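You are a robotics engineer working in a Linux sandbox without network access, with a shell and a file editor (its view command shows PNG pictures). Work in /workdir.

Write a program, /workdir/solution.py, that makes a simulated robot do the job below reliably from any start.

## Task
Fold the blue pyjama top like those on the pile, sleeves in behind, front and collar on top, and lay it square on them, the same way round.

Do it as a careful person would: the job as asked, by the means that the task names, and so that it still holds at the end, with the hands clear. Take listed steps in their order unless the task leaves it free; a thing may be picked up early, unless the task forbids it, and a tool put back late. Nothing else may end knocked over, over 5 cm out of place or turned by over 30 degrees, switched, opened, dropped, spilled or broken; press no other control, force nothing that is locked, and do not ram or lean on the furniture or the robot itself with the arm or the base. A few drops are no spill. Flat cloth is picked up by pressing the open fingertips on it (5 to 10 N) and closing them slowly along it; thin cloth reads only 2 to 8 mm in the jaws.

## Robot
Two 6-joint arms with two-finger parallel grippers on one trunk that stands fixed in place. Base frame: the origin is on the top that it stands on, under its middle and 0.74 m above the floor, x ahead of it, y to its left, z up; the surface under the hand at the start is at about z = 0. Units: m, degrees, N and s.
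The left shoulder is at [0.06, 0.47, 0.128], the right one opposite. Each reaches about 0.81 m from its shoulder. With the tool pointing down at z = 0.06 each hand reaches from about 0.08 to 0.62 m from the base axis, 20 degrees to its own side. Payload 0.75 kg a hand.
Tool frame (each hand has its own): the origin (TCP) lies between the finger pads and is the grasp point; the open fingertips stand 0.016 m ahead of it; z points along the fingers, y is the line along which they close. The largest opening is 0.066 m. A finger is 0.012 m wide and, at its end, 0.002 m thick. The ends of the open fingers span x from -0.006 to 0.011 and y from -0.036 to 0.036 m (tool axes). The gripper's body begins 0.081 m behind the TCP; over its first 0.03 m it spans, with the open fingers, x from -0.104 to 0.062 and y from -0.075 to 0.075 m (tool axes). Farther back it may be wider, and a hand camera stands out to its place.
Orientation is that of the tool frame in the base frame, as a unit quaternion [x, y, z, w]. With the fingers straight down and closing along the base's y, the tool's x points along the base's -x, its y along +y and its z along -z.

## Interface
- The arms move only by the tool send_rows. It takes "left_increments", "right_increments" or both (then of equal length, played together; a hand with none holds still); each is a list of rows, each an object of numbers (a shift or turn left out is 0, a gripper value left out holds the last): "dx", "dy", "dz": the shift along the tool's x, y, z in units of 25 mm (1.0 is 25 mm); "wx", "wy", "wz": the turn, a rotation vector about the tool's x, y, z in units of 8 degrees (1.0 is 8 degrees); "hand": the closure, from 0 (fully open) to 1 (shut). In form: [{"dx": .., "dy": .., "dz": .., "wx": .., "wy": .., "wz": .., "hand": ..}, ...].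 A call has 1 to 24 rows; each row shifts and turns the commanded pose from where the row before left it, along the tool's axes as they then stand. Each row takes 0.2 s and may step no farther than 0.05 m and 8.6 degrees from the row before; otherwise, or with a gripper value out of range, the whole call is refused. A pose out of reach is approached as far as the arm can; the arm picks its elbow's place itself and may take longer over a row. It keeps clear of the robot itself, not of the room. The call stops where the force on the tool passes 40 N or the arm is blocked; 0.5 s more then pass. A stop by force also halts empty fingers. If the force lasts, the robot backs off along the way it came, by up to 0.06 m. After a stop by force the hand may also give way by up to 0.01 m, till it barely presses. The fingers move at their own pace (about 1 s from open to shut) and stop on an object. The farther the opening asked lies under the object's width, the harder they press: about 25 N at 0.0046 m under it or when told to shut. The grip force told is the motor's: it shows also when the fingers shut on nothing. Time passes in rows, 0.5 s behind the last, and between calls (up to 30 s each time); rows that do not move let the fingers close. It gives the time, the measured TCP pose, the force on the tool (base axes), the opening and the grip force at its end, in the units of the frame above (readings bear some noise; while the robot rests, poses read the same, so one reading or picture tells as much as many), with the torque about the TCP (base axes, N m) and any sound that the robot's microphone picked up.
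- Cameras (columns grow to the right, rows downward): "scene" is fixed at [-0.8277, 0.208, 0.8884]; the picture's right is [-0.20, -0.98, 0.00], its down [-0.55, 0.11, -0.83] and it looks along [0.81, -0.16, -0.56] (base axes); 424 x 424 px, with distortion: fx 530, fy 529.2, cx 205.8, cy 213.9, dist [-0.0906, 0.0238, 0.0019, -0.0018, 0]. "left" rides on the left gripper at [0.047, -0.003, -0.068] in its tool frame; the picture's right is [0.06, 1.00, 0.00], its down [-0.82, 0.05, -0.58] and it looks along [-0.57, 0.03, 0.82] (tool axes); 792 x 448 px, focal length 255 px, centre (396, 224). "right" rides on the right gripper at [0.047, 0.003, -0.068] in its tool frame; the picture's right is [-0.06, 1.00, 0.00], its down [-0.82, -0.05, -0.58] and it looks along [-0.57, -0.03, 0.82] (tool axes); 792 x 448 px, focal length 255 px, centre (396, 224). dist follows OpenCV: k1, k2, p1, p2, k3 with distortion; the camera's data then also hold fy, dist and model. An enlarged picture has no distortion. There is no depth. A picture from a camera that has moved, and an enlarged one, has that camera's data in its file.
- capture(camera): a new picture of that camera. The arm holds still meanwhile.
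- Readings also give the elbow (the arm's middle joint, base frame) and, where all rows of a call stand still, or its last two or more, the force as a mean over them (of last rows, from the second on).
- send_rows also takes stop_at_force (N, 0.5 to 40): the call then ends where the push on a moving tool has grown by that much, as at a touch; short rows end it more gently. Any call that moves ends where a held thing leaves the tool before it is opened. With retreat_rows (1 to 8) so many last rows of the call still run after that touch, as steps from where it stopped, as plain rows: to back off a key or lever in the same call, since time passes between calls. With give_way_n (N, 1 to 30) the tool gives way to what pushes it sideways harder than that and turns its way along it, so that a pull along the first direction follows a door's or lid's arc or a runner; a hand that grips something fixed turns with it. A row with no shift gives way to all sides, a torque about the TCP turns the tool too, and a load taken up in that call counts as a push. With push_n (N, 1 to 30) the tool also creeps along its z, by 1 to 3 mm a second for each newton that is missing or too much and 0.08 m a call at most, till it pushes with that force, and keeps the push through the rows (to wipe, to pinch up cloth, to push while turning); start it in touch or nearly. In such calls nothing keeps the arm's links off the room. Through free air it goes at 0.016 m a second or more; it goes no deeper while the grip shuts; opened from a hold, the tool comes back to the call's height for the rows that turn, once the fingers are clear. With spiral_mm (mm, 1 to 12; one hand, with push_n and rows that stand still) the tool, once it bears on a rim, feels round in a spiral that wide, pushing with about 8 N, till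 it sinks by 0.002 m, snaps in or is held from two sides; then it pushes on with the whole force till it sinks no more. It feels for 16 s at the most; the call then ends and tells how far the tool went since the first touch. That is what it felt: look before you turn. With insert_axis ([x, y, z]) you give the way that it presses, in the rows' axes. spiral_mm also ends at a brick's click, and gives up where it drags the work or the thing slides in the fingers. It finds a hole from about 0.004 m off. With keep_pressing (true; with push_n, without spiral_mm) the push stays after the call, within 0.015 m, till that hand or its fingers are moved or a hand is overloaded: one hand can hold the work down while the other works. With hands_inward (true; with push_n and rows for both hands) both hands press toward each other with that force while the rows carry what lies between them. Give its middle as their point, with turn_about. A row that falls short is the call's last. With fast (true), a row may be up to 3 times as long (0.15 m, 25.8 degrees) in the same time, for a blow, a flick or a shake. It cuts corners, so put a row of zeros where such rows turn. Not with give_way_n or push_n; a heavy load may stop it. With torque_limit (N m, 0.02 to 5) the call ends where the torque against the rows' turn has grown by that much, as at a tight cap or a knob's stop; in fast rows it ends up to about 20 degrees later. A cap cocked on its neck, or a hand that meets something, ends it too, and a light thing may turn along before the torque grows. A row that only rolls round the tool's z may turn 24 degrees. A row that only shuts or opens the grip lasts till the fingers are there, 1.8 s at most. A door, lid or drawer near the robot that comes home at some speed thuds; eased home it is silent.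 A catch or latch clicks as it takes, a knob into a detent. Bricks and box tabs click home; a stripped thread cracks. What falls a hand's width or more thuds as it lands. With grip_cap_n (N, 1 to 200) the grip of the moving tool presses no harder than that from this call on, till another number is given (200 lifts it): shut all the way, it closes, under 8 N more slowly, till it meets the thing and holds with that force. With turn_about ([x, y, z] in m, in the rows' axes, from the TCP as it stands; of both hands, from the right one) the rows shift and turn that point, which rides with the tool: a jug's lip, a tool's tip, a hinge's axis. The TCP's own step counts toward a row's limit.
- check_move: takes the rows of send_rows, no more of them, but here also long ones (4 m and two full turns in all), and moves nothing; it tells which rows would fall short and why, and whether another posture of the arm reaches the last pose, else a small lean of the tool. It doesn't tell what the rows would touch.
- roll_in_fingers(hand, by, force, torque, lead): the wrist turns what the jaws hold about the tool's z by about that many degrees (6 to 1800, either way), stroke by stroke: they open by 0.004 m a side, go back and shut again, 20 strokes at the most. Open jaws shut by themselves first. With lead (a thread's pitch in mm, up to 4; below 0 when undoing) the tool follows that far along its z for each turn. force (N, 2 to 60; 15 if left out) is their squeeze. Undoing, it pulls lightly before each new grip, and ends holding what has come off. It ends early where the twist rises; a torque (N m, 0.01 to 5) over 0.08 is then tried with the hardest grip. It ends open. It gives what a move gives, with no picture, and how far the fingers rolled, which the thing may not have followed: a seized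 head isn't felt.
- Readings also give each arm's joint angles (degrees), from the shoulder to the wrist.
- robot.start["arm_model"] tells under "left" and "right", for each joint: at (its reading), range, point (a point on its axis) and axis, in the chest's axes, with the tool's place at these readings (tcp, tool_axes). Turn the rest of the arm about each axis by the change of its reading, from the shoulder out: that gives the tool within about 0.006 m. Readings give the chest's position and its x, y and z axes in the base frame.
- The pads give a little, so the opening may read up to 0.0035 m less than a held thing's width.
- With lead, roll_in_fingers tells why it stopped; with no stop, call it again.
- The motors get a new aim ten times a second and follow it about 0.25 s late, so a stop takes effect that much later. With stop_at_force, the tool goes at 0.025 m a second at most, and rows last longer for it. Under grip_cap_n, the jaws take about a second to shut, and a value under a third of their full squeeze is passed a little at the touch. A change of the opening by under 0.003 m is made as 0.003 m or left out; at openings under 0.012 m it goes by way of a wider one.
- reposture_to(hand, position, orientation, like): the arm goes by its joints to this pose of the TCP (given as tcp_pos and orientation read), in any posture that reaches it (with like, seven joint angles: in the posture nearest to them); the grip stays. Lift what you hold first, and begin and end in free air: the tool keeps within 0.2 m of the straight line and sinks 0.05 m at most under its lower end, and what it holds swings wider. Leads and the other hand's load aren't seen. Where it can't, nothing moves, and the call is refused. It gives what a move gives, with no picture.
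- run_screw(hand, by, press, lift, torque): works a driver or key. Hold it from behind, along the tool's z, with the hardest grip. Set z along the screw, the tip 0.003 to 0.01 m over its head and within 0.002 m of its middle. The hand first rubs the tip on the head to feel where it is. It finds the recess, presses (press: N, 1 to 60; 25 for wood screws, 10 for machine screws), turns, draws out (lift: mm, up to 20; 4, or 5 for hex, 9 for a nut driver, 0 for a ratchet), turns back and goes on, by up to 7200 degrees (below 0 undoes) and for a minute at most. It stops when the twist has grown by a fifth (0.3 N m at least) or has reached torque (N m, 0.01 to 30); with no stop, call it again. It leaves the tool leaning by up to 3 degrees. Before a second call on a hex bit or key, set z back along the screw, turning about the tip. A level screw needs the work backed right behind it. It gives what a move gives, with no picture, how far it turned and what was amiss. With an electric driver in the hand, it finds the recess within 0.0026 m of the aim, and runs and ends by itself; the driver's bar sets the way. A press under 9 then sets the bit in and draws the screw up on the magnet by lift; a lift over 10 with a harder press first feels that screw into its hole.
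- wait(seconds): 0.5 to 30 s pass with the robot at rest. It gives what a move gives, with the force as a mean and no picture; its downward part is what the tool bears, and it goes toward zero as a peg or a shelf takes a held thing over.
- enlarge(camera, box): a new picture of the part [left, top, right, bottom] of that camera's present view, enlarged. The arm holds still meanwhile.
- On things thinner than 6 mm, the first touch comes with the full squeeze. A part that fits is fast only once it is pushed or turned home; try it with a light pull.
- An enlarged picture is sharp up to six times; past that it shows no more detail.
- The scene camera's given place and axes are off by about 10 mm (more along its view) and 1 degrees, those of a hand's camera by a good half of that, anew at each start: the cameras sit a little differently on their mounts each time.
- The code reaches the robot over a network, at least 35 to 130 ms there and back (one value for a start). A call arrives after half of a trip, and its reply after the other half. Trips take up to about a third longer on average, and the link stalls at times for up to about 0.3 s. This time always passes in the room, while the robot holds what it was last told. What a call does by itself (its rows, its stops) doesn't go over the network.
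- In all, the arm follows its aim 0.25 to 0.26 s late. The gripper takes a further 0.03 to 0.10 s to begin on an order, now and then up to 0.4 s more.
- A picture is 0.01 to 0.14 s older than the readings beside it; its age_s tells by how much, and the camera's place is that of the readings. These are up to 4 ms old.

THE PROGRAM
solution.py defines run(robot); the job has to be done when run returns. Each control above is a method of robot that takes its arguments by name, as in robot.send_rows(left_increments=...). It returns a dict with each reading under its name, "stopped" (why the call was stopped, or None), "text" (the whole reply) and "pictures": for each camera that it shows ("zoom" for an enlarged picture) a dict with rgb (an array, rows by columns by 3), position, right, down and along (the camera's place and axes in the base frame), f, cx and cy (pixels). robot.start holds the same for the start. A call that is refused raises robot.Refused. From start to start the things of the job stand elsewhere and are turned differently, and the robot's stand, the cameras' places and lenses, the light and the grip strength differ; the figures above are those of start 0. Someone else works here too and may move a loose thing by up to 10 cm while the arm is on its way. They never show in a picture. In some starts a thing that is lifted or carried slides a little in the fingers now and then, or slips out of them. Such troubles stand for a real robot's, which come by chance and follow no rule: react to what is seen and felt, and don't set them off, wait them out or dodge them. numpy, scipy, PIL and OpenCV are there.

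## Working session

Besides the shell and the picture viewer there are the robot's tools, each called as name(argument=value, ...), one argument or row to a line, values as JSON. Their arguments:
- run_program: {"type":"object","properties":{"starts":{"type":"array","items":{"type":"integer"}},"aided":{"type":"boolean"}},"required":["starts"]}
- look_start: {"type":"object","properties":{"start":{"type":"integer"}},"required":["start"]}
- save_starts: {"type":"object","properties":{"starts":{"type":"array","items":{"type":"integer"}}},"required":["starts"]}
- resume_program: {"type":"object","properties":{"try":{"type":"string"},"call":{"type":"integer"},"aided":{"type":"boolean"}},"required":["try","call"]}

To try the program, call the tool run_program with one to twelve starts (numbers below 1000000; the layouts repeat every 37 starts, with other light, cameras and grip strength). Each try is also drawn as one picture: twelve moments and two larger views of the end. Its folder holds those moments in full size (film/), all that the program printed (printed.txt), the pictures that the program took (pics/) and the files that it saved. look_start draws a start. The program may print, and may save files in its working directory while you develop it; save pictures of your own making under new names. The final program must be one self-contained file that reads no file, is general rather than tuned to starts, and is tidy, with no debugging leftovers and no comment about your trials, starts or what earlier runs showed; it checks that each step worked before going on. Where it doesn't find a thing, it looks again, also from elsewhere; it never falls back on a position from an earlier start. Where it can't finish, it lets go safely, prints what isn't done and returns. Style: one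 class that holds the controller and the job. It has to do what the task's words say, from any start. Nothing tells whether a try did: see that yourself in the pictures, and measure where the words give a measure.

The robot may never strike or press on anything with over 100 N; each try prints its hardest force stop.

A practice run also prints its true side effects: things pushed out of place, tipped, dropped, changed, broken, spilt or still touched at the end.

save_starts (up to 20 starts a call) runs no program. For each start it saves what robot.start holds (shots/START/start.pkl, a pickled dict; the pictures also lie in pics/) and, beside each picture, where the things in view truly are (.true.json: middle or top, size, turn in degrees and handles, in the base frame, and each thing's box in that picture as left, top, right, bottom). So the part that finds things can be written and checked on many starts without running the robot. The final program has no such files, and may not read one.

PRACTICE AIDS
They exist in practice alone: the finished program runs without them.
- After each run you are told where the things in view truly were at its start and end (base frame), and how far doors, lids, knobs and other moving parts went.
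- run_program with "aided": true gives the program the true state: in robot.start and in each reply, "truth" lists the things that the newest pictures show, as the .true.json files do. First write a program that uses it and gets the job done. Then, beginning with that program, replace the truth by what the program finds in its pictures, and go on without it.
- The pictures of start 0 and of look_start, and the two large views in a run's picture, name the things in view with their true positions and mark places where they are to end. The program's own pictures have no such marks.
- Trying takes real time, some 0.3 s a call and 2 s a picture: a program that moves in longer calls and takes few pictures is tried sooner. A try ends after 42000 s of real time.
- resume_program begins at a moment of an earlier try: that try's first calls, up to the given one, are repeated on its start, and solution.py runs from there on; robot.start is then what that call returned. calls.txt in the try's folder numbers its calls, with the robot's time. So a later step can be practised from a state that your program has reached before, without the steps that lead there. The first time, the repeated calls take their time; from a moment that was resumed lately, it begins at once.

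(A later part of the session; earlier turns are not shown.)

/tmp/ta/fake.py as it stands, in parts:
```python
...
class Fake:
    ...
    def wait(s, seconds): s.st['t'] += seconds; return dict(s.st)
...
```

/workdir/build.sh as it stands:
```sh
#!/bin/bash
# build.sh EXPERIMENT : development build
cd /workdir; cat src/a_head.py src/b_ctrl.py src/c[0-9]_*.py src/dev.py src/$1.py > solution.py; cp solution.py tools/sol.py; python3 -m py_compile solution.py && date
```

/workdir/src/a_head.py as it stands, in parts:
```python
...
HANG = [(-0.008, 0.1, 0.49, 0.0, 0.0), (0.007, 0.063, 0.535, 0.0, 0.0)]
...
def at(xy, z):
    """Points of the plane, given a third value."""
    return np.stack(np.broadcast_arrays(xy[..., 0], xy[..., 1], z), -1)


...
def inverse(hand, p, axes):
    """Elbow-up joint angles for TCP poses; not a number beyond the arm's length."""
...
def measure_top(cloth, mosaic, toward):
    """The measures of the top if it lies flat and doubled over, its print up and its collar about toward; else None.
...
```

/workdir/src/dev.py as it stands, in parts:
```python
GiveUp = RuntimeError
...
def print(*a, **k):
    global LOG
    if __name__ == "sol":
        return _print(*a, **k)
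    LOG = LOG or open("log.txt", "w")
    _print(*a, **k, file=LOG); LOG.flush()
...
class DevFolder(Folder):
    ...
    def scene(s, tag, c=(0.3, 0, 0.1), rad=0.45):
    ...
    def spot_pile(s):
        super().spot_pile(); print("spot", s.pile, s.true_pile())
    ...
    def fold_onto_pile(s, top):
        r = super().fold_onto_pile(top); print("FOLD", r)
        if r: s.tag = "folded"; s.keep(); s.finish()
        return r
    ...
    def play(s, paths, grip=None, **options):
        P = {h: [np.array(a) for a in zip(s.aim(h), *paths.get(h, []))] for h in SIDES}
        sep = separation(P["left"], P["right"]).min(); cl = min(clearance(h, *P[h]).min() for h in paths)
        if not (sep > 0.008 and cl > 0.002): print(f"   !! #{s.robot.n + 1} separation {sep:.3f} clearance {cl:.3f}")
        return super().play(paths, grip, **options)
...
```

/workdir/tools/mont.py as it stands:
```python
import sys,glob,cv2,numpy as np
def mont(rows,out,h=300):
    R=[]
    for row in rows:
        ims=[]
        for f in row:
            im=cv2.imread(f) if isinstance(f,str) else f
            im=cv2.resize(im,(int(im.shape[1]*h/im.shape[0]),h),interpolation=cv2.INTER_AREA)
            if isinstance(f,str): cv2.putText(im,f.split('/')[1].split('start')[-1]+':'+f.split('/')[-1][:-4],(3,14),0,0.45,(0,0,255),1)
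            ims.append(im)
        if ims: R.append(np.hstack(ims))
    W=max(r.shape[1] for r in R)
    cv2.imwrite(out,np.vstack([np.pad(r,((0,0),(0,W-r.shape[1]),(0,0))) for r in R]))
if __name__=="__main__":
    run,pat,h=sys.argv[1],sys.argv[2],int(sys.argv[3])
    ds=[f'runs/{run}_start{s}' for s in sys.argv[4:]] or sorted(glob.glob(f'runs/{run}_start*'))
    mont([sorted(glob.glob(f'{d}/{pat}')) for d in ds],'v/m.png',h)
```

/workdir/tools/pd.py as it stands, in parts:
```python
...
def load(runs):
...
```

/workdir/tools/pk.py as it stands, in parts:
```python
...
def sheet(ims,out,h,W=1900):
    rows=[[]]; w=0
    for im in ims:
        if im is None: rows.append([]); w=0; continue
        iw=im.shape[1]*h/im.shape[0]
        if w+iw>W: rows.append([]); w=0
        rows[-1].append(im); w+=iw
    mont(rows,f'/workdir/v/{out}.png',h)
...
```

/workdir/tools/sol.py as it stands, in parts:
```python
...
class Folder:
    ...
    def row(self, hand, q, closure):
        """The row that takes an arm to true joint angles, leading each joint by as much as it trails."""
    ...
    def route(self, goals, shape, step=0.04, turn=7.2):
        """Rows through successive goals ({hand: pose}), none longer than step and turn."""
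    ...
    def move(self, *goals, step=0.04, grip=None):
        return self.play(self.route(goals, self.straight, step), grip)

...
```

View /workdir/v/a.png

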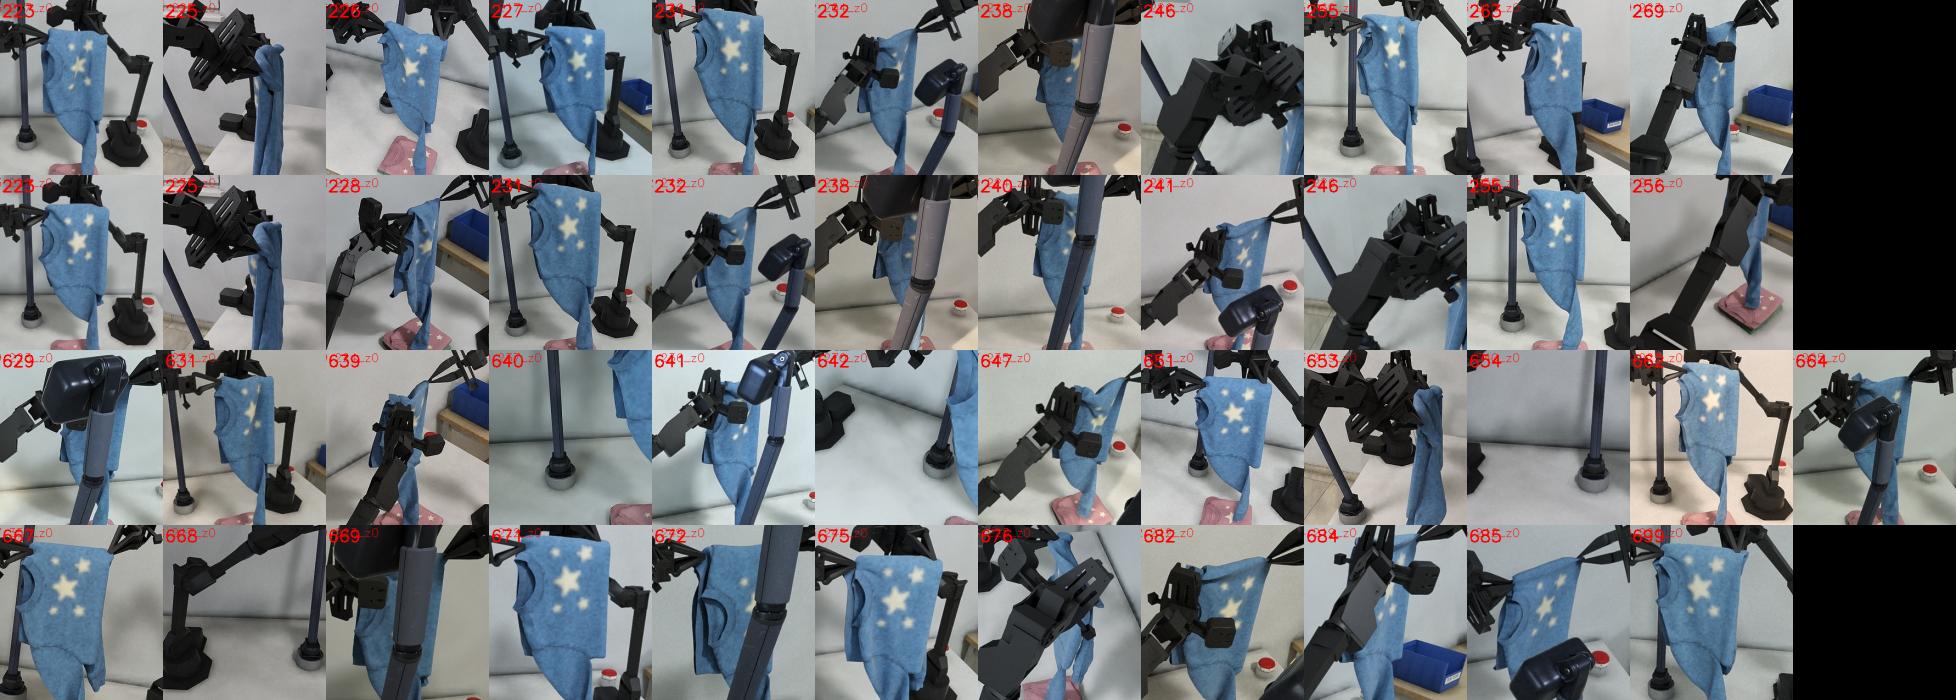

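View /workdir/v/b.png

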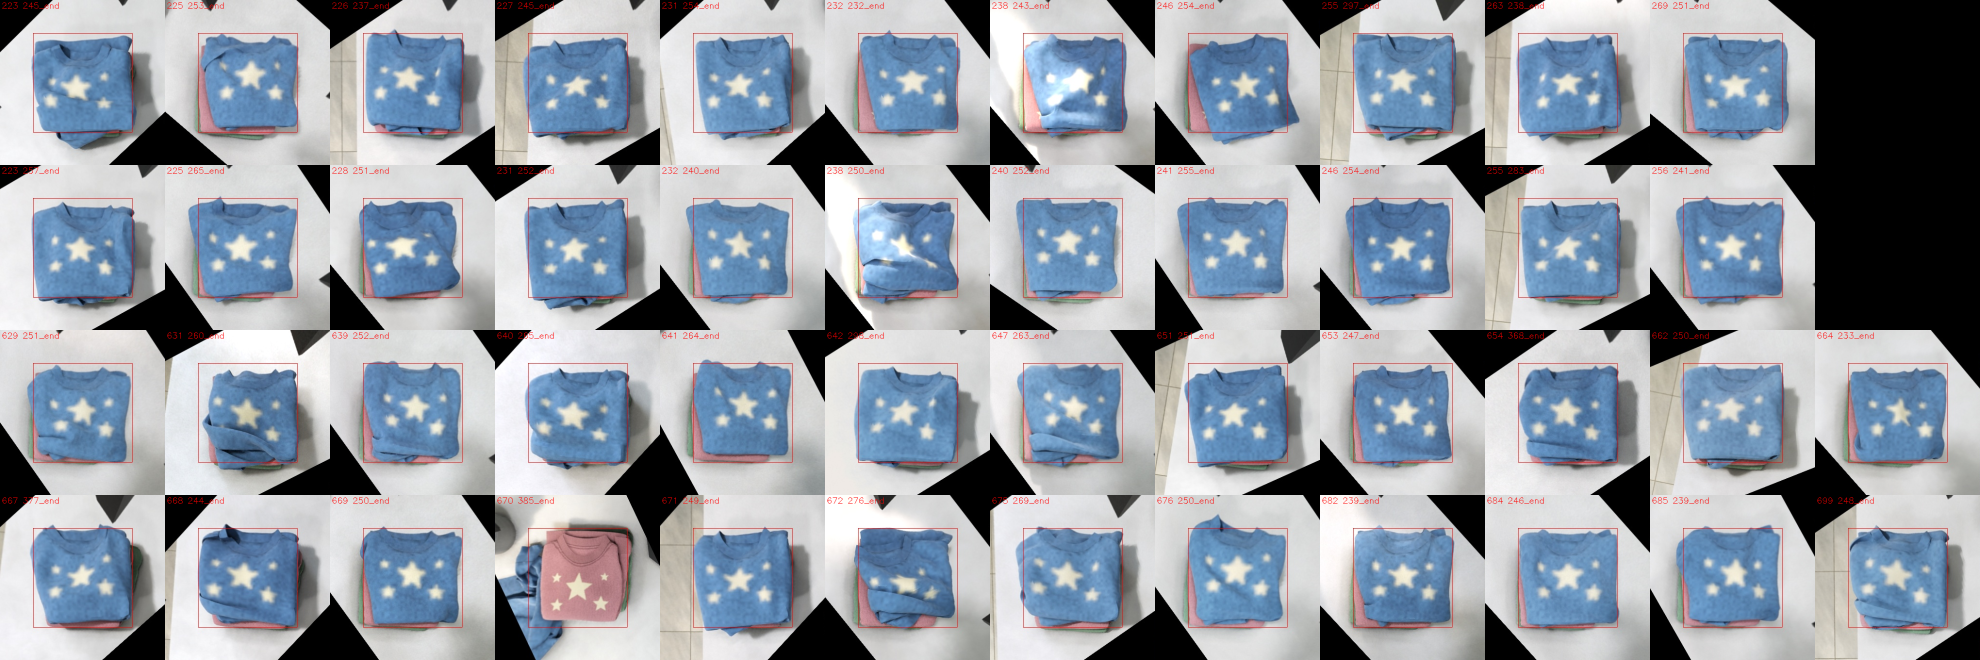

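```bash
cd /workdir && diff <(cat src_028/c3_fold.py | sed -n 1,75p) <(sed -n 1,75p src/c3_fold.py); diff <(sed -n 1,100p src_028/a_head.py) <(sed -n 1,100p src/a_head.py) | grep -v "^[<>] #" | head -70; diff src_028/b_ctrl.py src/b_ctrl.py | head -80
```

```text
37c37
<                 half = at(np.sqrt(span ** 2 - tilt ** 2 - skew ** 2) * ahead - skew * out, -tilt) / 2
---
>                 half = at(np.sqrt((span + TAUT * z) ** 2 - tilt ** 2 - skew ** 2) * ahead - skew * out, -tilt) / 2
41,42c41
<         if not (self.pinch(grips, LINE_OPENINGS, nudges, least=ALL_LAYERS) and self.move(*stages[0], step=0.04)
<                 and self.holding()):
---
>         if not (self.pinch(grips, LINE_OPENINGS, nudges, least=ALL_LAYERS) and self.lay(*stages)):
45,46d43
<         self.move(*stages[1], step=0.02)
<         self.lay(stages[2:])
54c51,54
<     def lay(self, pleats):
---
>     def lay(self, rise, hang, *pleats):
>         """Carry the pinched top through its poses, letting it hang still before it is lowered. Tells if it held."""
>         if not (self.carry(rise, 0.04) and self.carry(hang, 0.02)):
>             return False
56c56
<         self.move(*sum(pleats, []), step=0.022)
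---
>         return all(self.carry(pleat, 0.022) for pleat in pleats)
42c42,48
< PUSH_LEVEL = 0.01
---
> PUSHES = np.meshgrid(np.arange(4), PUSH_CURVES, np.arange(0, 0.25, 0.015), indexing="ij")
> 
> PUSH_LEVEL, PUSH_RUN_UP, PUSH_ABOVE = 0.01, 0.03, (0.025, 0.11)
> 
> PUSH_GIVE = (0.005, 0.5)
51a58,60
> SMOOTH_LENGTH = 0.28
> 
57c66
< NECK_OPENINGS, NECK_FORCE, LINE_OPENINGS = (0.032, 0.035, 0.037), 4.0, (0.045, 0.052, 0.06)
---
> NECK_OPENINGS, NECK_FORCE, LINE_OPENINGS = (0.031, 0.031, 0.033), 4.0, (0.045, 0.052, 0.06)
67,71c76,81
< HANG = [(-0.008, 0.1, 0.49, 0.0, 0.0), (0.007, 0.06, 0.535, 0.0, 0.0)]
< PLEATS = [[(0.017, 0.06, 0.5, 0.0, 0.0), (0.072, 0.06, 0.41, 0.0, 0.0)],
<           [(0.01, 0.045, 0.32, 0.005, -0.005), (-0.05, 0.032, 0.27, 0.01, -0.01), (-0.142, 0.012, 0.207, 0.01, -0.016)],
<           [(-0.108, 0.01, 0.195, 0.01, -0.013), (-0.03, 0.006, 0.168, 0.007, -0.005)],
<           [(0.037, 0.004, 0.11, 0.003, 0.002), (0.068, 0.003, 0.06, 0.0, 0.004), (0.075, 0.003, 0.042, 0.0, 0.004)]]
---
> HANG = [(-0.008, 0.1, 0.49, 0.0, 0.0), (0.007, 0.063, 0.535, 0.0, 0.0)]
> PLEATS = [[(0.017, 0.063, 0.5, 0.0, 0.0), (0.072, 0.085, 0.41, 0.0, 0.0)],
>           [(0.02, 0.089, 0.33, 0.005, -0.005), (0.0, 0.085, 0.3, 0.01, -0.007), (-0.028, 0.025, 0.28, 0.02, -0.01),
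>            (-0.05, 0.02, 0.262, 0.02, -0.01), (-0.142, 0.027, 0.207, 0.01, -0.025)],
>           [(-0.108, 0.027, 0.195, 0.01, -0.02), (-0.03, 0.019, 0.168, 0.007, -0.008)],
>           [(0.037, 0.009, 0.11, 0.003, 0.002), (0.068, 0.008, 0.06, 0.0, 0.004), (0.075, 0.008, 0.042, 0.0, 0.004)]]
73a84,86
> TAUT = 0.04
> 
75c88
< DRIFT = np.array([0.0055, 0.0])
---
> DRIFT = np.array([0.003, 0.0])
78c91
< PEEKS, TUCK_DEPTH, TUCK_LEAN = np.array([0.016, 0.018, 0.016, 0.008]), 0.015, 50
---
> PEEKS, TUCK_DEPTH, TUCK_LEAN = np.array([0.016, 0.018, 0.018, 0.013]), 0.015, 50
81c94
< STROKES = [(0.0, 0.058), (-0.012, 0.059), (0.012, 0.058), (0.0, 0.063), (-0.006, 0.057)]
---
> STROKES = [(0.0, 0.058), (-0.012, 0.062), (0.012, 0.059)]
88,100d100
< ERROR_SPREAD = np.array([1.5, 1.0, 1.2, 2.5, 2.5, 2.5, 4.0, 4.0, 4.0, 0.6, 0.6, 0.6])
< 
< 
< def closure_for(opening):
<     return 1 - opening / 0.066
< 
< 
< def unit(v):
<     v = np.asarray(v, float)
<     return v / np.linalg.norm(v)
< 
< 
< def angle_of(x, y):
24a25
>         self.mosaic = None  # the table from above at that look
242a244,249
>     def carry(self, goals, step):
>         """Move what both hands hold through poses; after a stop, on to the last one. Tells whether they still hold it."""
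>         if not self.move(*goals, step=step) and self.holding():
>             self.move(goals[-1], step=step)
>         return self.holding()
> 
486c493
<         """The table from above around a spot, each cell from its steepest view. Notes where the blue top lies."""
---
>         """Map the table from above around a spot, each cell from its steepest view, and find the blue top on it."""
501c508
<         return mosaic
---
>         self.mosaic = mosaic
```

```bash
cd /workdir && for d in runs/027_* runs/028_* runs/043_* runs/045_*; do python - "$d" <<'E'
import sys,re,ast
d=sys.argv[1]; L=open(d+'/log.txt').read().split('\n')
tops=[l for l in L if l.startswith('TOP {')]
if not tops: sys.exit()
t=ast.literal_eval(tops[-1][4:]); i=max([k for k,l in enumerate(L) if l.startswith('[pinch')])
pr=[l for l in L[:i][-8:] if 'press #' in l]
car=[l for l in L if l.startswith('      carry')]
c=re.findall(r'lean +(-?\d+)/ *(-?\d+) cant +(-?\d+)',car[6]) if len(car)>6 else ''
import math
print(d[5:].replace('_start',' '),'o',t['origin'],'ang',round(math.degrees(math.atan2(t['axes'][1][0],t['axes'][0][0]))),'len',t['length'],'star',t['star'],len(pr),re.findall(r'g([\d.]+)',L[i]),' '.join('/'.join(x) for x in c))
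E
done
```

```text
027 223 o [0.352, -0.166] ang -178 len 0.204 star 0.09 1 ['6.6', '3.5'] -10/-17/75 75/35/-110
027 225 o [0.304, 0.164] ang 3 len 0.196 star 0.089 1 ['6.7', '4.6'] 49/0/102 40/35/-50
027 226 o [0.334, -0.166] ang -178 len 0.198 star 0.091 1 ['8.1', '4.3'] -10/-13/75 85/35/-175
027 227 o [0.336, -0.174] ang -176 len 0.202 star 0.091 1 ['4.6', '6.7'] -10/-15/80 85/35/175
027 231 o [0.36, -0.173] ang -180 len 0.202 star 0.088 1 ['8.7', '4.8'] -15/-20/75 85/38/180
027 232 o [0.302, 0.164] ang 3 len 0.2 star 0.09 1 ['6.5', '6.7'] 59/0/104 40/35/-45
027 238 o [0.302, 0.168] ang 5 len 0.196 star 0.088 1 ['5.0', '5.3'] 49/3/102 40/35/-50
027 240 o [0.24, 0.168] ang 2 len 0.232 star 0.061 1 ['5.8', '2.6'] 
027 246 o [0.294, 0.163] ang 2 len 0.2 star 0.089 1 ['4.7', '5.5'] 54/3/103 35/35/-50
027 255 o [0.338, -0.142] ang 180 len 0.202 star 0.088 1 ['7.2', '6.6'] 10/0/70 85/35/175
027 263 o [0.34, -0.163] ang -179 len 0.198 star 0.088 1 ['7.0', '5.0'] -5/-13/75 85/35/-175
027 269 o [0.298, 0.16] ang 2 len 0.196 star 0.089 1 ['3.8', '3.8'] 49/0/102 45/35/-40
028 223 o [0.362, -0.169] ang -178 len 0.204 star 0.091 1 ['7.6', '4.8'] -15/-17/80 80/35/-180
028 225 o [0.298, 0.163] ang 2 len 0.2 star 0.09 1 ['3.6', '6.5'] 54/0/103 40/35/-50
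028 228 o [0.238, 0.23] ang 0 len 0.196 star 0.072 1 ['6.2', '4.1'] 80/35/-180 45/39/-45
028 231 o [0.37, -0.168] ang 180 len 0.202 star 0.088 1 ['7.8', '8.3'] -10/-17/75 85/35/-175
028 232 o [0.304, 0.162] ang 2 len 0.198 star 0.091 1 ['4.0', '6.1'] 54/0/103 35/35/-50
028 238 o [0.29, 0.175] ang -3 len 0.192 star 0.085 1 ['6.1', '5.1'] 54/5/103 40/35/-50
028 240 o [0.268, 0.168] ang 3 len 0.196 star 0.089 1 ['6.1', '5.2'] 54/12/97 40/35/-45
028 241 o [0.31, 0.166] ang 2 len 0.192 star 0.092 1 ['4.9', '4.4'] 54/-2/103 40/35/-50
028 246 o [0.298, 0.168] ang 2 len 0.196 star 0.089 1 ['6.0', '5.5'] 49/3/102 40/35/-50
028 255 o [0.36, -0.139] ang 180 len 0.202 star 0.091 1 ['6.7', '4.1'] 0/-5/75 85/35/-175
028 256 o [0.314, 0.16] ang 5 len 0.196 star 0.092 1 ['6.2', '6.8'] 54/-2/103 40/35/-50
028 257 o [0.256, 0.156] ang 0 len 0.234 star 0.061 2 ['1.6', '0.0'] 
043 629 o [0.29, 0.169] ang 1 len 0.194 star 0.092 1 ['5.9', '4.5'] 54/5/103 40/35/-50
043 631 o [0.332, -0.172] ang -177 len 0.196 star 0.089 1 ['7.6', '6.8'] -10/-15/80 76/35/-110
043 639 o [0.304, 0.167] ang 1 len 0.2 star 0.091 1 ['5.9', '4.6'] 54/0/103 40/35/-50
043 640 o [0.362, -0.162] ang -177 len 0.204 star 0.088 1 ['6.1', '7.6'] -10/-15/70 80/35/-170
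043 641 o [0.304, 0.159] ang 1 len 0.194 star 0.09 1 ['4.5', '6.5'] 59/-2/104 40/35/-50
043 642 o [0.356, -0.156] ang -175 len 0.2 star 0.092 1 ['7.1', '7.5'] 0/-13/75 69/35/-135
043 647 o [0.272, 0.174] ang 1 len 0.196 star 0.092 1 ['7.0', '4.4'] 59/10/97 40/35/-50
043 651 o [0.366, -0.167] ang -179 len 0.204 star 0.088 1 ['6.2', '4.5'] -10/-17/80 74/35/-128
043 653 o [0.292, 0.164] ang 0 len 0.196 star 0.09 1 ['4.3', '6.6'] 49/3/102 40/35/-50
043 654 o [0.374, -0.122] ang 174 len 0.204 star 0.089 1 ['6.9', '7.6'] 0/-2/65 80/35/-175
043 662 o [0.316, -0.162] ang -179 len 0.196 star 0.089 1 ['3.8', '6.0'] 5/-5/75 75/35/-110
043 664 o [0.302, 0.162] ang 1 len 0.198 star 0.09 1 ['4.6', '4.7'] 54/0/103 40/35/-45
045 667 o [0.356, -0.047] ang 176 len 0.202 star 0.091 1 ['6.6', '6.3'] 40/30/45 69/35/-135
045 668 o [0.36, -0.166] ang 180 len 0.202 star 0.089 1 ['7.3', '6.7'] -15/-17/75 85/35/-175
045 669 o [0.292, 0.174] ang 1 len 0.196 star 0.089 1 ['4.4', '4.8'] 54/5/97 40/35/-50
045 670 o [0.342, -0.176] ang 178 len 0.194 star 0.085 1 ['2.1', '4.4'] 
045 671 o [0.35, -0.175] ang -178 len 0.2 star 0.09 1 ['7.0', '4.3'] -15/-20/75 80/35/-180
045 672 o [0.248, 0.256] ang 0 len 0.198 star 0.085 1 ['4.3', '5.0'] 85/32/-170 50/43/-40
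045 675 o [0.366, -0.168] ang 179 len 0.202 star 0.088 1 ['6.9', '5.3'] -15/-17/75 90/35/180
045 676 o [0.298, 0.171] ang 0 len 0.198 star 0.09 1 ['4.9', '4.6'] 54/3/103 35/35/-50
045 682 o [0.298, 0.172] ang 1 len 0.198 star 0.088 1 ['6.6', '6.3'] 44/3/102 45/35/-45
045 684 o [0.292, 0.175] ang 3 len 0.2 star 0.09 1 ['6.3', '5.3'] 49/7/102 40/35/-45
045 685 o [0.29, 0.162] ang 0 len 0.194 star 0.09 1 ['4.3', '6.3'] 90/3/-165 40/35/-50
045 699 o [0.354, -0.15] ang 178 len 0.2 star 0.086 1 ['8.3', '4.4'] -5/-7/70 90/35/180
```

```bash
cd /workdir && python - <<'E'
import sys,glob,cv2; sys.path.insert(0,'tools')
from pk import sheet
ims=[]
for grp in ([('043',631),('043',654),('045',668),('045',699),('043',647),('028',238)],[('043',640),('043',651),('045',671),('043',662),('045',684),('045',669)]):
    for r,s in grp:
        f=sorted(glob.glob(f'runs/{r}_start{s}/s*_A.jpg'))[-1]; im=cv2.imread(f)
        side=1 if s%37 not in (0,3,6,10,12,16,18,19,23,24,34,35) else -1
        im=im[60:300,(200 if side>0 else 70):(530 if side>0 else 400)]; im=cv2.resize(im,None,fx=2,fy=2,interpolation=cv2.INTER_CUBIC)
        cv2.putText(im,str(s),(3,30),0,1,(0,0,255),2); ims.append(im)
    ims.append(None)
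sheet(ims[:-1],'a',440,1900)
E
```

```text
(no output)
```

View /workdir/v/a.png

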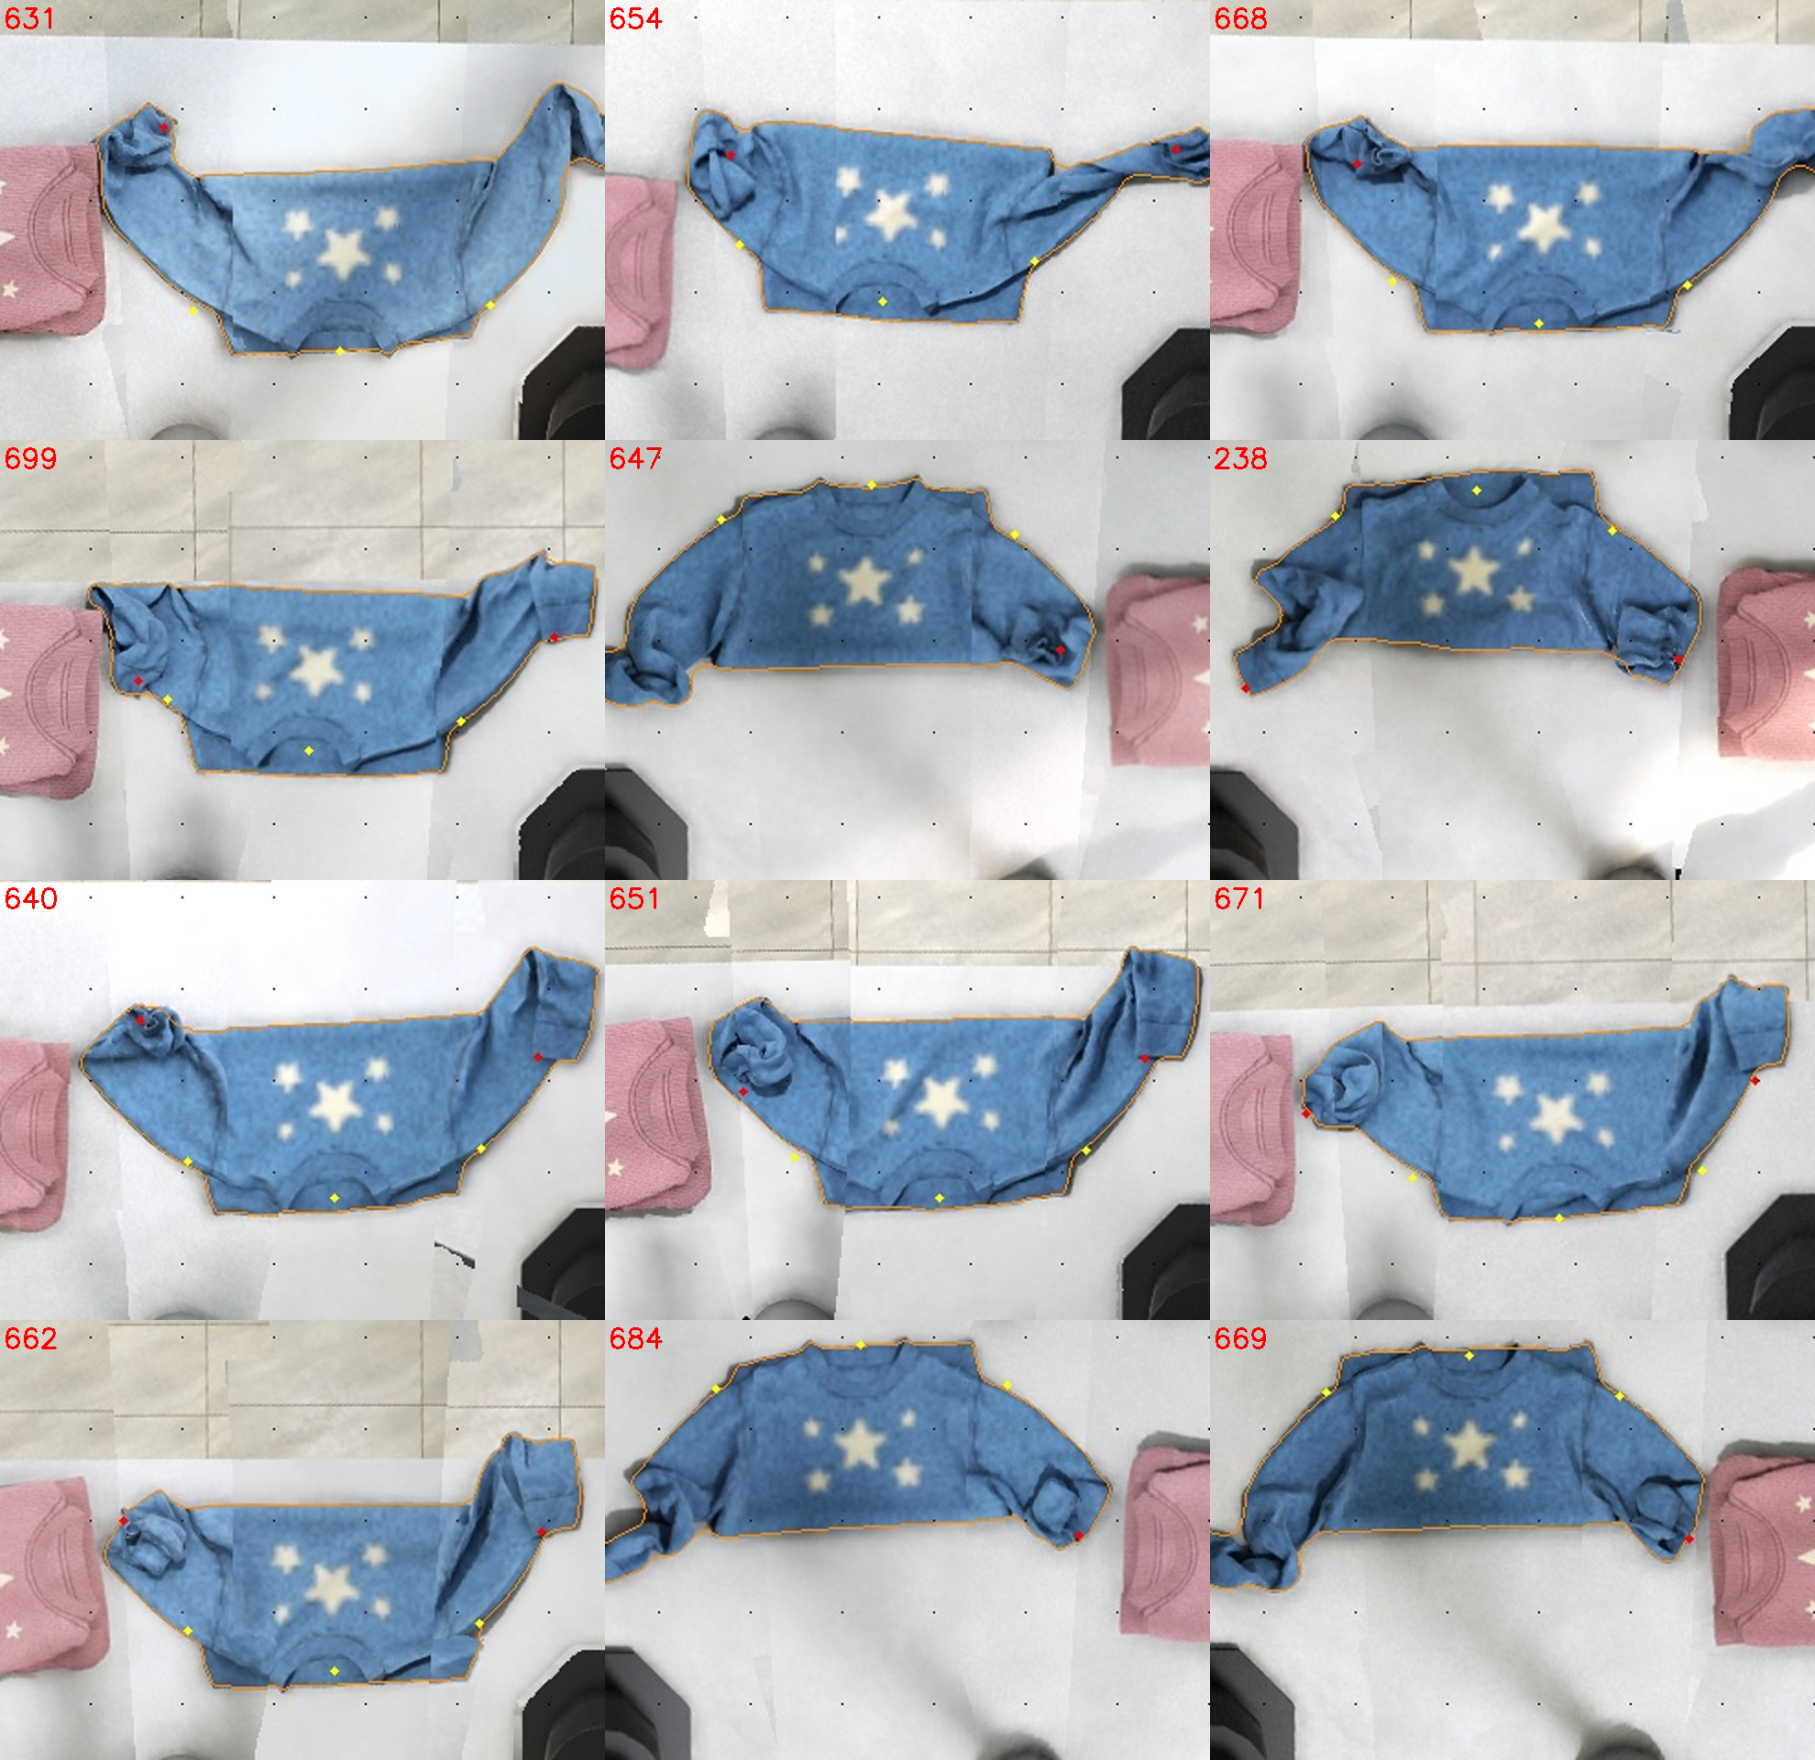

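```bash
cd /workdir && cat src/e25.py; grep -n "wait" runs/045_start699/calls.txt | tail -12; ls runs/045_start699/k*; cat > src/e27.py <<'E'
FROM = "045"
H = HANG[-1]
def W(*pts): return [(H[0] + a, H[1] + o, H[2] + z, t, k) for a, o, z, t, k in pts] + [H]
WIG = dict(
    tneg=(W((0, 0, -0.02, -0.06, 0)), 0.02),
    tpos=(W((0, 0, -0.02, 0.06, 0)), 0.02),
    yawp=(W((0, 0, -0.01, 0, 0.08)), 0.03),
    yawn=(W((0, 0, -0.01, 0, -0.08)), 0.03),
    across=(W((0.04, 0, -0.01, 0, 0), (-0.04, 0, -0.01, 0, 0), (0.04, 0, -0.01, 0, 0), (-0.04, 0, -0.01, 0, 0)), 0.09),
    bounce=(W((0, 0, -0.09, 0, 0), (0, 0, 0, 0, 0), (0, 0, -0.09, 0, 0)), 0.1),
    along=(W((0, 0.04, -0.01, 0, 0), (0, -0.04, -0.01, 0, 0), (0, 0.04, -0.01, 0, 0), (0, -0.04, -0.01, 0, 0)), 0.09),
    tneg2=(W((0, 0, -0.03, -0.1, 0)), 0.03),
)
def experiment(f):
    names = open("/workdir/queue.txt").read().split(); open("/workdir/queue.txt", "w").write(" ".join(names[1:])); names = names[0].split(",")
    print("VARIANT", names)
    globals()["PLEATS"] = [WIG[n][0] for n in names]
    top = measure_top(f.cloth, f.mosaic, np.array([-f.side, 0.0])); f.pile = pickle.load(open(f.later[0], "rb"))["pile"]
    def dry(paths, grip=None, **o):
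        for h, path in paths.items():
            for pose in path: f.row(h, inverse(h, *pose), None)
        return True
    f.play = dry; f.pinch = lambda *a, **k: True
    def lay(rise, hang, *pleats):
        f.move(*rise, step=0.04); f.move(*hang, step=0.02)
        del f.play, f.pinch
        for n, part in zip(names, pleats):
            step = WIG[n][1]
            f.play(f.route(part, f.straight, step, 20 if step > 0.05 else 7.2), fast=step > 0.05)
            f.state = f.robot.wait(seconds=1.0); f.scene("w_" + n, at(f.pile, 0.4), 0.22)
        raise GiveUp("done")
    f.lay = lay
    try: f.fold_onto_pile(top)
    except GiveUp as e: print(e)
E
cat tools/t12.py | head -40
```

```text
FROM = "043"
def experiment(f):
    top = measure_top(f.cloth, f.mosaic, np.array([-f.side, 0.0])); f.pile = pickle.load(open(f.later[0], "rb"))["pile"]
    def dry(paths, grip=None, **o):
        for h, path in paths.items():
            for pose in path: f.row(h, inverse(h, *pose), None)
        return True
    f.play = dry; f.pinch = lambda *a, **k: True
    def lay(rise, hang, *pleats):
        f.move(*rise, step=0.04); f.move(*hang, step=0.02)
        del f.play, f.pinch; f.show("hang")
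        def apart(goal, d):
            u = unit(goal["left"][0] - goal["right"][0]); return {h: (goal[h][0] + SIGN[h] * d / 2 * u, goal[h][1]) for h in SIDES}
        def shot(tag):
            f.scene(tag, at(f.pile, 0.42), 0.22); print("   span", np.linalg.norm(f.pose("left")[0] - f.pose("right")[0]).round(4))
        shot("p")
        for d in (0.006, 0.012, 0.018):
            f.move(apart(hang[-1], d)); f.state = f.robot.wait(seconds=0.5); shot("p")
        for k, part in enumerate(pleats):
            f.move(*[apart(g, 0.012) for g in part], step=0.022); f.both(f"z{k + 1}")
        return True
    f.lay = lay; f.fold_onto_pile(top)
207:207 246.4 s wait
211:211 250.2 s wait
220:220 276.9 s wait
234:234 298.2 s wait
238:238 301.0 s wait
244:244 307.2 s wait
251:251 315.2 s wait
258:258 331.6 s wait
265:265 345.4 s wait
272:272 356.2 s wait
279:279 367.6 s wait
282:282 371.1 s wait
runs/045_start699/k074_59.1.pkl
runs/045_start699/k172_185.3.pkl
runs/045_start699/k194_222.9.pkl
runs/045_start699/k209_246.4.pkl
runs/045_start699/k232_292.2.pkl
runs/045_start699/k252_315.2.pkl
"""Dry run of spread, align, fold and tuck for reach. env V verbose, VAR variant index"""
import sys,os,time; sys.path.insert(0,'/workdir/tools')
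from fake import *; from tr import truth
import cv2; from sol import *
os.makedirs('/tmp/w',exist_ok=True); os.chdir('/tmp/w'); rnd=np.random.default_rng(int(os.environ.get('SEED',1)))
if os.environ.get('VAR'): sol.__dict__.update(sol.VARS[int(os.environ['VAR'])])
for k in [int(a) for a in sys.argv[1:]] or range(37):
    r=Fake(k); f=sol.DevFolder(r); L=[]; sol.print=lambda *a,**k:L.append(' '.join(map(str,a))); T=truth(k); f.scene=f.both=f.keep=lambda *a:None; f.save=lambda *a:None; f.white={h:np.full(3,200,"f4") for h in SIDES}
    f.side=1 if T['pink']['centre'][1]>0 else -1; f.edge=min(.56,{5:.37,33:.362,22:.42,4:.416}.get(k,.5)) if f.side>0 else .56
    f.pile=np.r_[T['pink']['centre'][:2],T['pink']['yaw']]
    m=np.zeros(sol.MAP_SHAPE,'u1'); c=np.array(T['blue']['own_corners'])[:2,:2]; cv2.line(m,*[tuple(to_cell(p).astype(int).tolist()) for p in c],1,15); f.cloth=m>0
    f.travel({h:f.home(h) for h in sol.SIDES}); y=-.115*f.side; toward=-f.side*(-1 if os.environ.get('FLIP') else 1); stage='survey'; t0=time.time()
    try:
        for centre in (np.array([.3,-.08*f.side]),MAP[f.cloth].mean(0).clip([.2,-.2],[.3,.2]),np.array([.3,y])):
            for inner in SIDES: f.settle_at({h:f.overlook(h,centre+np.array([0,SIGN[h]*(.08 if h==inner else .31)])) for h in SIDES})
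        stage='spread'
        f.spread(toward); f.pile=f.stand()+rnd.uniform(-1,1,3)*[.02,.02,10]; x=(0.25 if toward>0 else min(.41,f.edge-.0)); stage='align'
        a=(0 if toward>0 else 180)+rnd.uniform(-5,5); top=dict(origin=np.array([x+rnd.uniform(-.02,.02),y-f.side*rnd.uniform(.035,.06)]),axes=rot(2,a)[:2,:2],length=.232,star=.06)
        f.travel({h:f.home(h) for h in sol.SIDES}); f.align(top); stage='fold'
        top['origin']=top['origin']+.032*top['axes'][:,0]; top["length"]=.2; top["star"]=.088
        f.travel({h:f.home(h) for h in sol.SIDES}); f.fold_onto_pile(top); stage='look'; h=SIDES[f.side<0]; o=f.overhead(h,at(f.pile,.07),.42)
        for sd in range(4):
            for pl in (-.07,.07):
                f.settle_at({h:o,OTHER[h]:f.aside(OTHER[h])})
                try: f.tuck(sd,pl,.125,.1,.058)
                except sol.GiveUp as e: L.append(f'!! tuck {sd} {pl}')
        if hasattr(sol,'pat'): sol.pat(f)
        stage='ok'
    except sol.GiveUp as e: stage+=repr(e)
    if os.environ.get("V"): print(*L,sep="\n")
    print(k,f.side,stage,f.pile,'t',round(r.st['t']),'cpu',round(time.time()-t0),[l for l in L if '!!' in l][:5],sorted(r.warn)[:1])
```

```bash
cd /workdir && cat > src/e27.py <<'E'
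FROM = "045"
H = HANG[-1]
def W(*pts): return [(H[0] + a, H[1] + o, H[2] + z, t, k) for a, o, z, t, k in pts] + [H]
WIG = dict(
    tneg=(W((0, 0, -0.02, -0.06, 0)), 0.02),
    tpos=(W((0, 0, -0.02, 0.06, 0)), 0.02),
    yawp=(W((0, 0, -0.01, 0, 0.08)), 0.03),
    yawn=(W((0, 0, -0.01, 0, -0.08)), 0.03),
    across=(W((0.04, 0, -0.01, 0, 0), (-0.04, 0, -0.01, 0, 0), (0.04, 0, -0.01, 0, 0), (-0.04, 0, -0.01, 0, 0)), 0.09),
    bounce=(W((0, 0, -0.09, 0, 0), (0, 0, 0, 0, 0), (0, 0, -0.09, 0, 0)), 0.1),
    along=(W((0, 0.04, -0.01, 0, 0), (0, -0.04, -0.01, 0, 0), (0, 0.04, -0.01, 0, 0), (0, -0.04, -0.01, 0, 0)), 0.09),
    tneg2=(W((0, 0, -0.03, -0.1, 0)), 0.03),
)
def experiment(f):
    names = open("/workdir/queue.txt").read().split(); open("/workdir/queue.txt", "w").write(" ".join(names[1:])); names = names[0].split(",")
    print("VARIANT", names)
    globals()["PLEATS"] = [WIG[n][0] for n in names]
    top = measure_top(f.cloth, f.mosaic, np.array([-f.side, 0.0])); f.spot_pile()
    def lay(rise, hang, *pleats):
        for k, goal in enumerate(rise + hang):
            f.move(goal, step=0.04 if k < len(rise) else 0.02)
            c = (goal["left"][0] + goal["right"][0]) / 2; f.scene(f"r{k}", at(c, max(c[2] - 0.18, 0.1)), 0.24)
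        for n, part in zip(names, pleats):
            step = WIG[n][1]
            f.play(f.route(part, f.straight, step, 20 if step > 0.05 else 7.2), fast=step > 0.05)
            f.state = f.robot.wait(seconds=1.0); f.scene("w_" + n, at(f.pile, 0.4), 0.22)
        raise GiveUp("done")
    f.lay = lay
    try: f.fold_onto_pile(top)
    except GiveUp as e: print(e)
E
echo "tneg,yawp,yawn,across,bounce,along,tneg2" > queue.txt; ./build.sh e27; sed -n 205,221p runs/045_start699/calls.txt
```

```text
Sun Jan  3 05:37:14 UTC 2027
205 243.8 s capture
206 245.3 s send_rows
207 246.4 s wait
208 246.5 s capture
209 246.7 s capture
210 249.1 s send_rows
211 250.2 s wait
212 250.3 s capture
213 250.4 s enlarge
214 258.8 s send_rows
215 260.0 s send_rows
216 260.8 s send_rows
217 268.4 s send_rows
218 272.8 s send_rows
219 275.3 s send_rows
220 276.9 s wait
221 277.0 s enlarge
```

resume_program(
  try="045_start699",
  call=209,
  aided=true,
)

```text
start 699: the program ran to its end; ended at 310 s after 44 calls; force stops 0; side effects: pyjama pile was pushed out of place; pyjama is still touched; picture: runs/046_start699/film.png
truly, at the start (base frame, m): blue pyjama top middle [0.142, -0.128, 0.028], its own corners (two of the hem, then the upper outer ends) [[0.104, -0.216, 0.004], [0.122, -0.007, 0.002], [0.152, -0.114, 0.001], [0.165, -0.129, 0.001]], the middle of its top edge [0.079, -0.086, 0.002], 15% lying open
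truly, at the end (base frame, m): blue pyjama top middle [0.24, 0.188, 0.403], its own corners (two of the hem, then the upper outer ends) [[0.306, 0.223, 0.066], [0.2, 0.232, 0.274], [0.211, 0.106, 0.527], [0.257, 0.11, 0.339]], the middle of its top edge [0.248, 0.073, 0.501], 8% lying open
truly, parts that move: dial turns from 0 (shut) to 355 (open) degrees: 0 at the start, 0 to 0 on the way, 0 at the end
```

```bash
cd /workdir; python - <<'E'
import sys,glob,cv2; sys.path.insert(0,'tools')
from pk import sheet
ims=[]
for f in sorted(glob.glob('runs/046_start699/s*.jpg')):
    im=cv2.imread(f); cv2.putText(im,f.split('/')[-1][1:-4],(3,40),0,1.3,(0,0,255),2); ims.append(im)
sheet(ims,'a',380,1920)
E
grep -v carry runs/046_start699/log.txt | grep -v truth | cut -c1-200 | head -30
```

```text
resumed /workdir/runs/045_start699/k209_246.4.pkl
VARIANT ['tneg', 'yawp', 'yawn', 'across', 'bounce', 'along', 'tneg2']
spot [   0.241    0.204 -179.952] [  0.246   0.2   180.   ]
      press #217 45 {'left': 8.4, 'right': 4.4}
[pinch True] #217 t=275.0 wall=182 | l [ 0.341 -0.053  0.021] e[ 2. -3. -2.] F[-0.6, -0.1, 8.3] g8.4 | r [ 0.19  -0.045  0.021] e[-1. -3.  2.] F[0.5, -0.3, 11.0] g4.4
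[r0] #220 t=276.0 wall=198 | l [ 0.34  -0.047  0.059] e[ -0.   2. -28.] F[6.5, -14.0, 0.8] g8.0 | r [ 0.189 -0.049  0.075] e[ -2.  -5. -12.] F[1.0, -0.4, -4.1] g4.2
[r1] #222 t=277.6 wall=212 | l [ 0.34  -0.03   0.186] e[ -2.   0. -21.] F[-2.6, -0.1, -4.9] g7.9 | r [ 0.185 -0.025  0.201] e[-3.  1. -5.] F[1.6, -0.1, -4.2] g4.2
[r2] #224 t=279.1 wall=227 | l [0.303 0.044 0.274] e[ -0.  -5. -14.] F[4.7, -10.9, 4.0] g7.9 | r [ 0.152 -0.004  0.281] e[-3.  5. -6.] F[1.6, 0.8, -3.5] g4.2
[r3] #226 t=280.6 wall=243 | l [0.275 0.107 0.355] e[ -0.  -3. -13.] F[0.5, -0.9, -5.2] g7.8 | r [0.156 0.002 0.362] e[-5.  5. -4.] F[-0.5, -0.7, -3.9] g4.1
[r4] #228 t=282.4 wall=264 | l [0.248 0.161 0.437] e[ -3.  -3. -10.] F[0.6, -3.0, -5.2] g7.7 | r [0.197 0.005 0.451] e[-6. -0.  5.] F[-0.7, -6.0, -10.0] g4.0
[r5] #230 t=284.3 wall=289 | l [0.233 0.193 0.535] e[-6. -4. -9.] F[0.5, -2.5, -4.6] g7.5 | r [0.239 0.025 0.542] e[-7.  1.  0.] F[-3.4, -4.8, -8.2] g4.0
[r6] #232 t=285.6 wall=302 | l [0.215 0.231 0.581] e[-9. -3. -7.] F[1.0, -3.4, -1.3] g7.4 | r [0.223 0.064 0.58 ] e[-8.  4. -5.] F[-3.9, -6.5, -8.9] g3.9
[w_tneg] #235 t=289.1 wall=336 | l [0.215 0.235 0.582] e[-8.  2. -5.] F[0.4, 0.7, -3.8] g7.4 | r [0.224 0.065 0.582] e[-7.  5. -3.] F[-3.6, -2.6, -5.2] g3.9
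[w_yawp] #238 t=292.2 wall=368 | l [0.215 0.238 0.582] e[-8.  5. -6.] F[-0.9, 4.5, -9.6] g7.3 | r [0.23  0.073 0.57 ] e[ -1.  13. -15.] F[0.2, 2.0, -4.6] g3.9
[w_yawn] #241 t=295.4 wall=401 | l [0.217 0.233 0.584] e[-6. -1. -4.] F[1.3, 2.0, -9.6] g7.3 | r [0.219 0.062 0.586] e[-12.   2.   1.] F[-4.5, -4.7, -9.4] g3.9
[w_across] #244 t=298.7 wall=438 | l [0.214 0.232 0.581] e[-10.  -2.  -6.] F[1.1, 2.8, -9.1] g7.3 | r [0.22  0.062 0.588] e[-11.   2.   3.] F[-4.1, -3.6, -9.8] g3.9
[w_bounce] #247 t=302.6 wall=483 | l [0.215 0.232 0.581] e[-8. -1. -7.] F[1.2, 0.5, -6.1] g7.2 | r [0.22  0.061 0.586] e[-10.   1.   1.] F[-1.7, -0.5, -3.3] g3.9
[w_along] #250 t=305.9 wall=513 | l [0.216 0.236 0.583] e[-7.  3. -5.] F[-0.1, 4.7, -9.2] g7.2 | r [0.227 0.071 0.579] e[-4. 11. -6.] F[4.1, 10.5, 7.0] g3.9
[w_tneg2] #253 t=309.4 wall=560 | l [0.216 0.235 0.581] e[-7.  1. -6.] F[1.0, 4.3, -6.8] g7.0 | r [0.226 0.07  0.574] e[ -5.  10. -11.] F[1.7, 4.9, 1.0] g3.9
done
```

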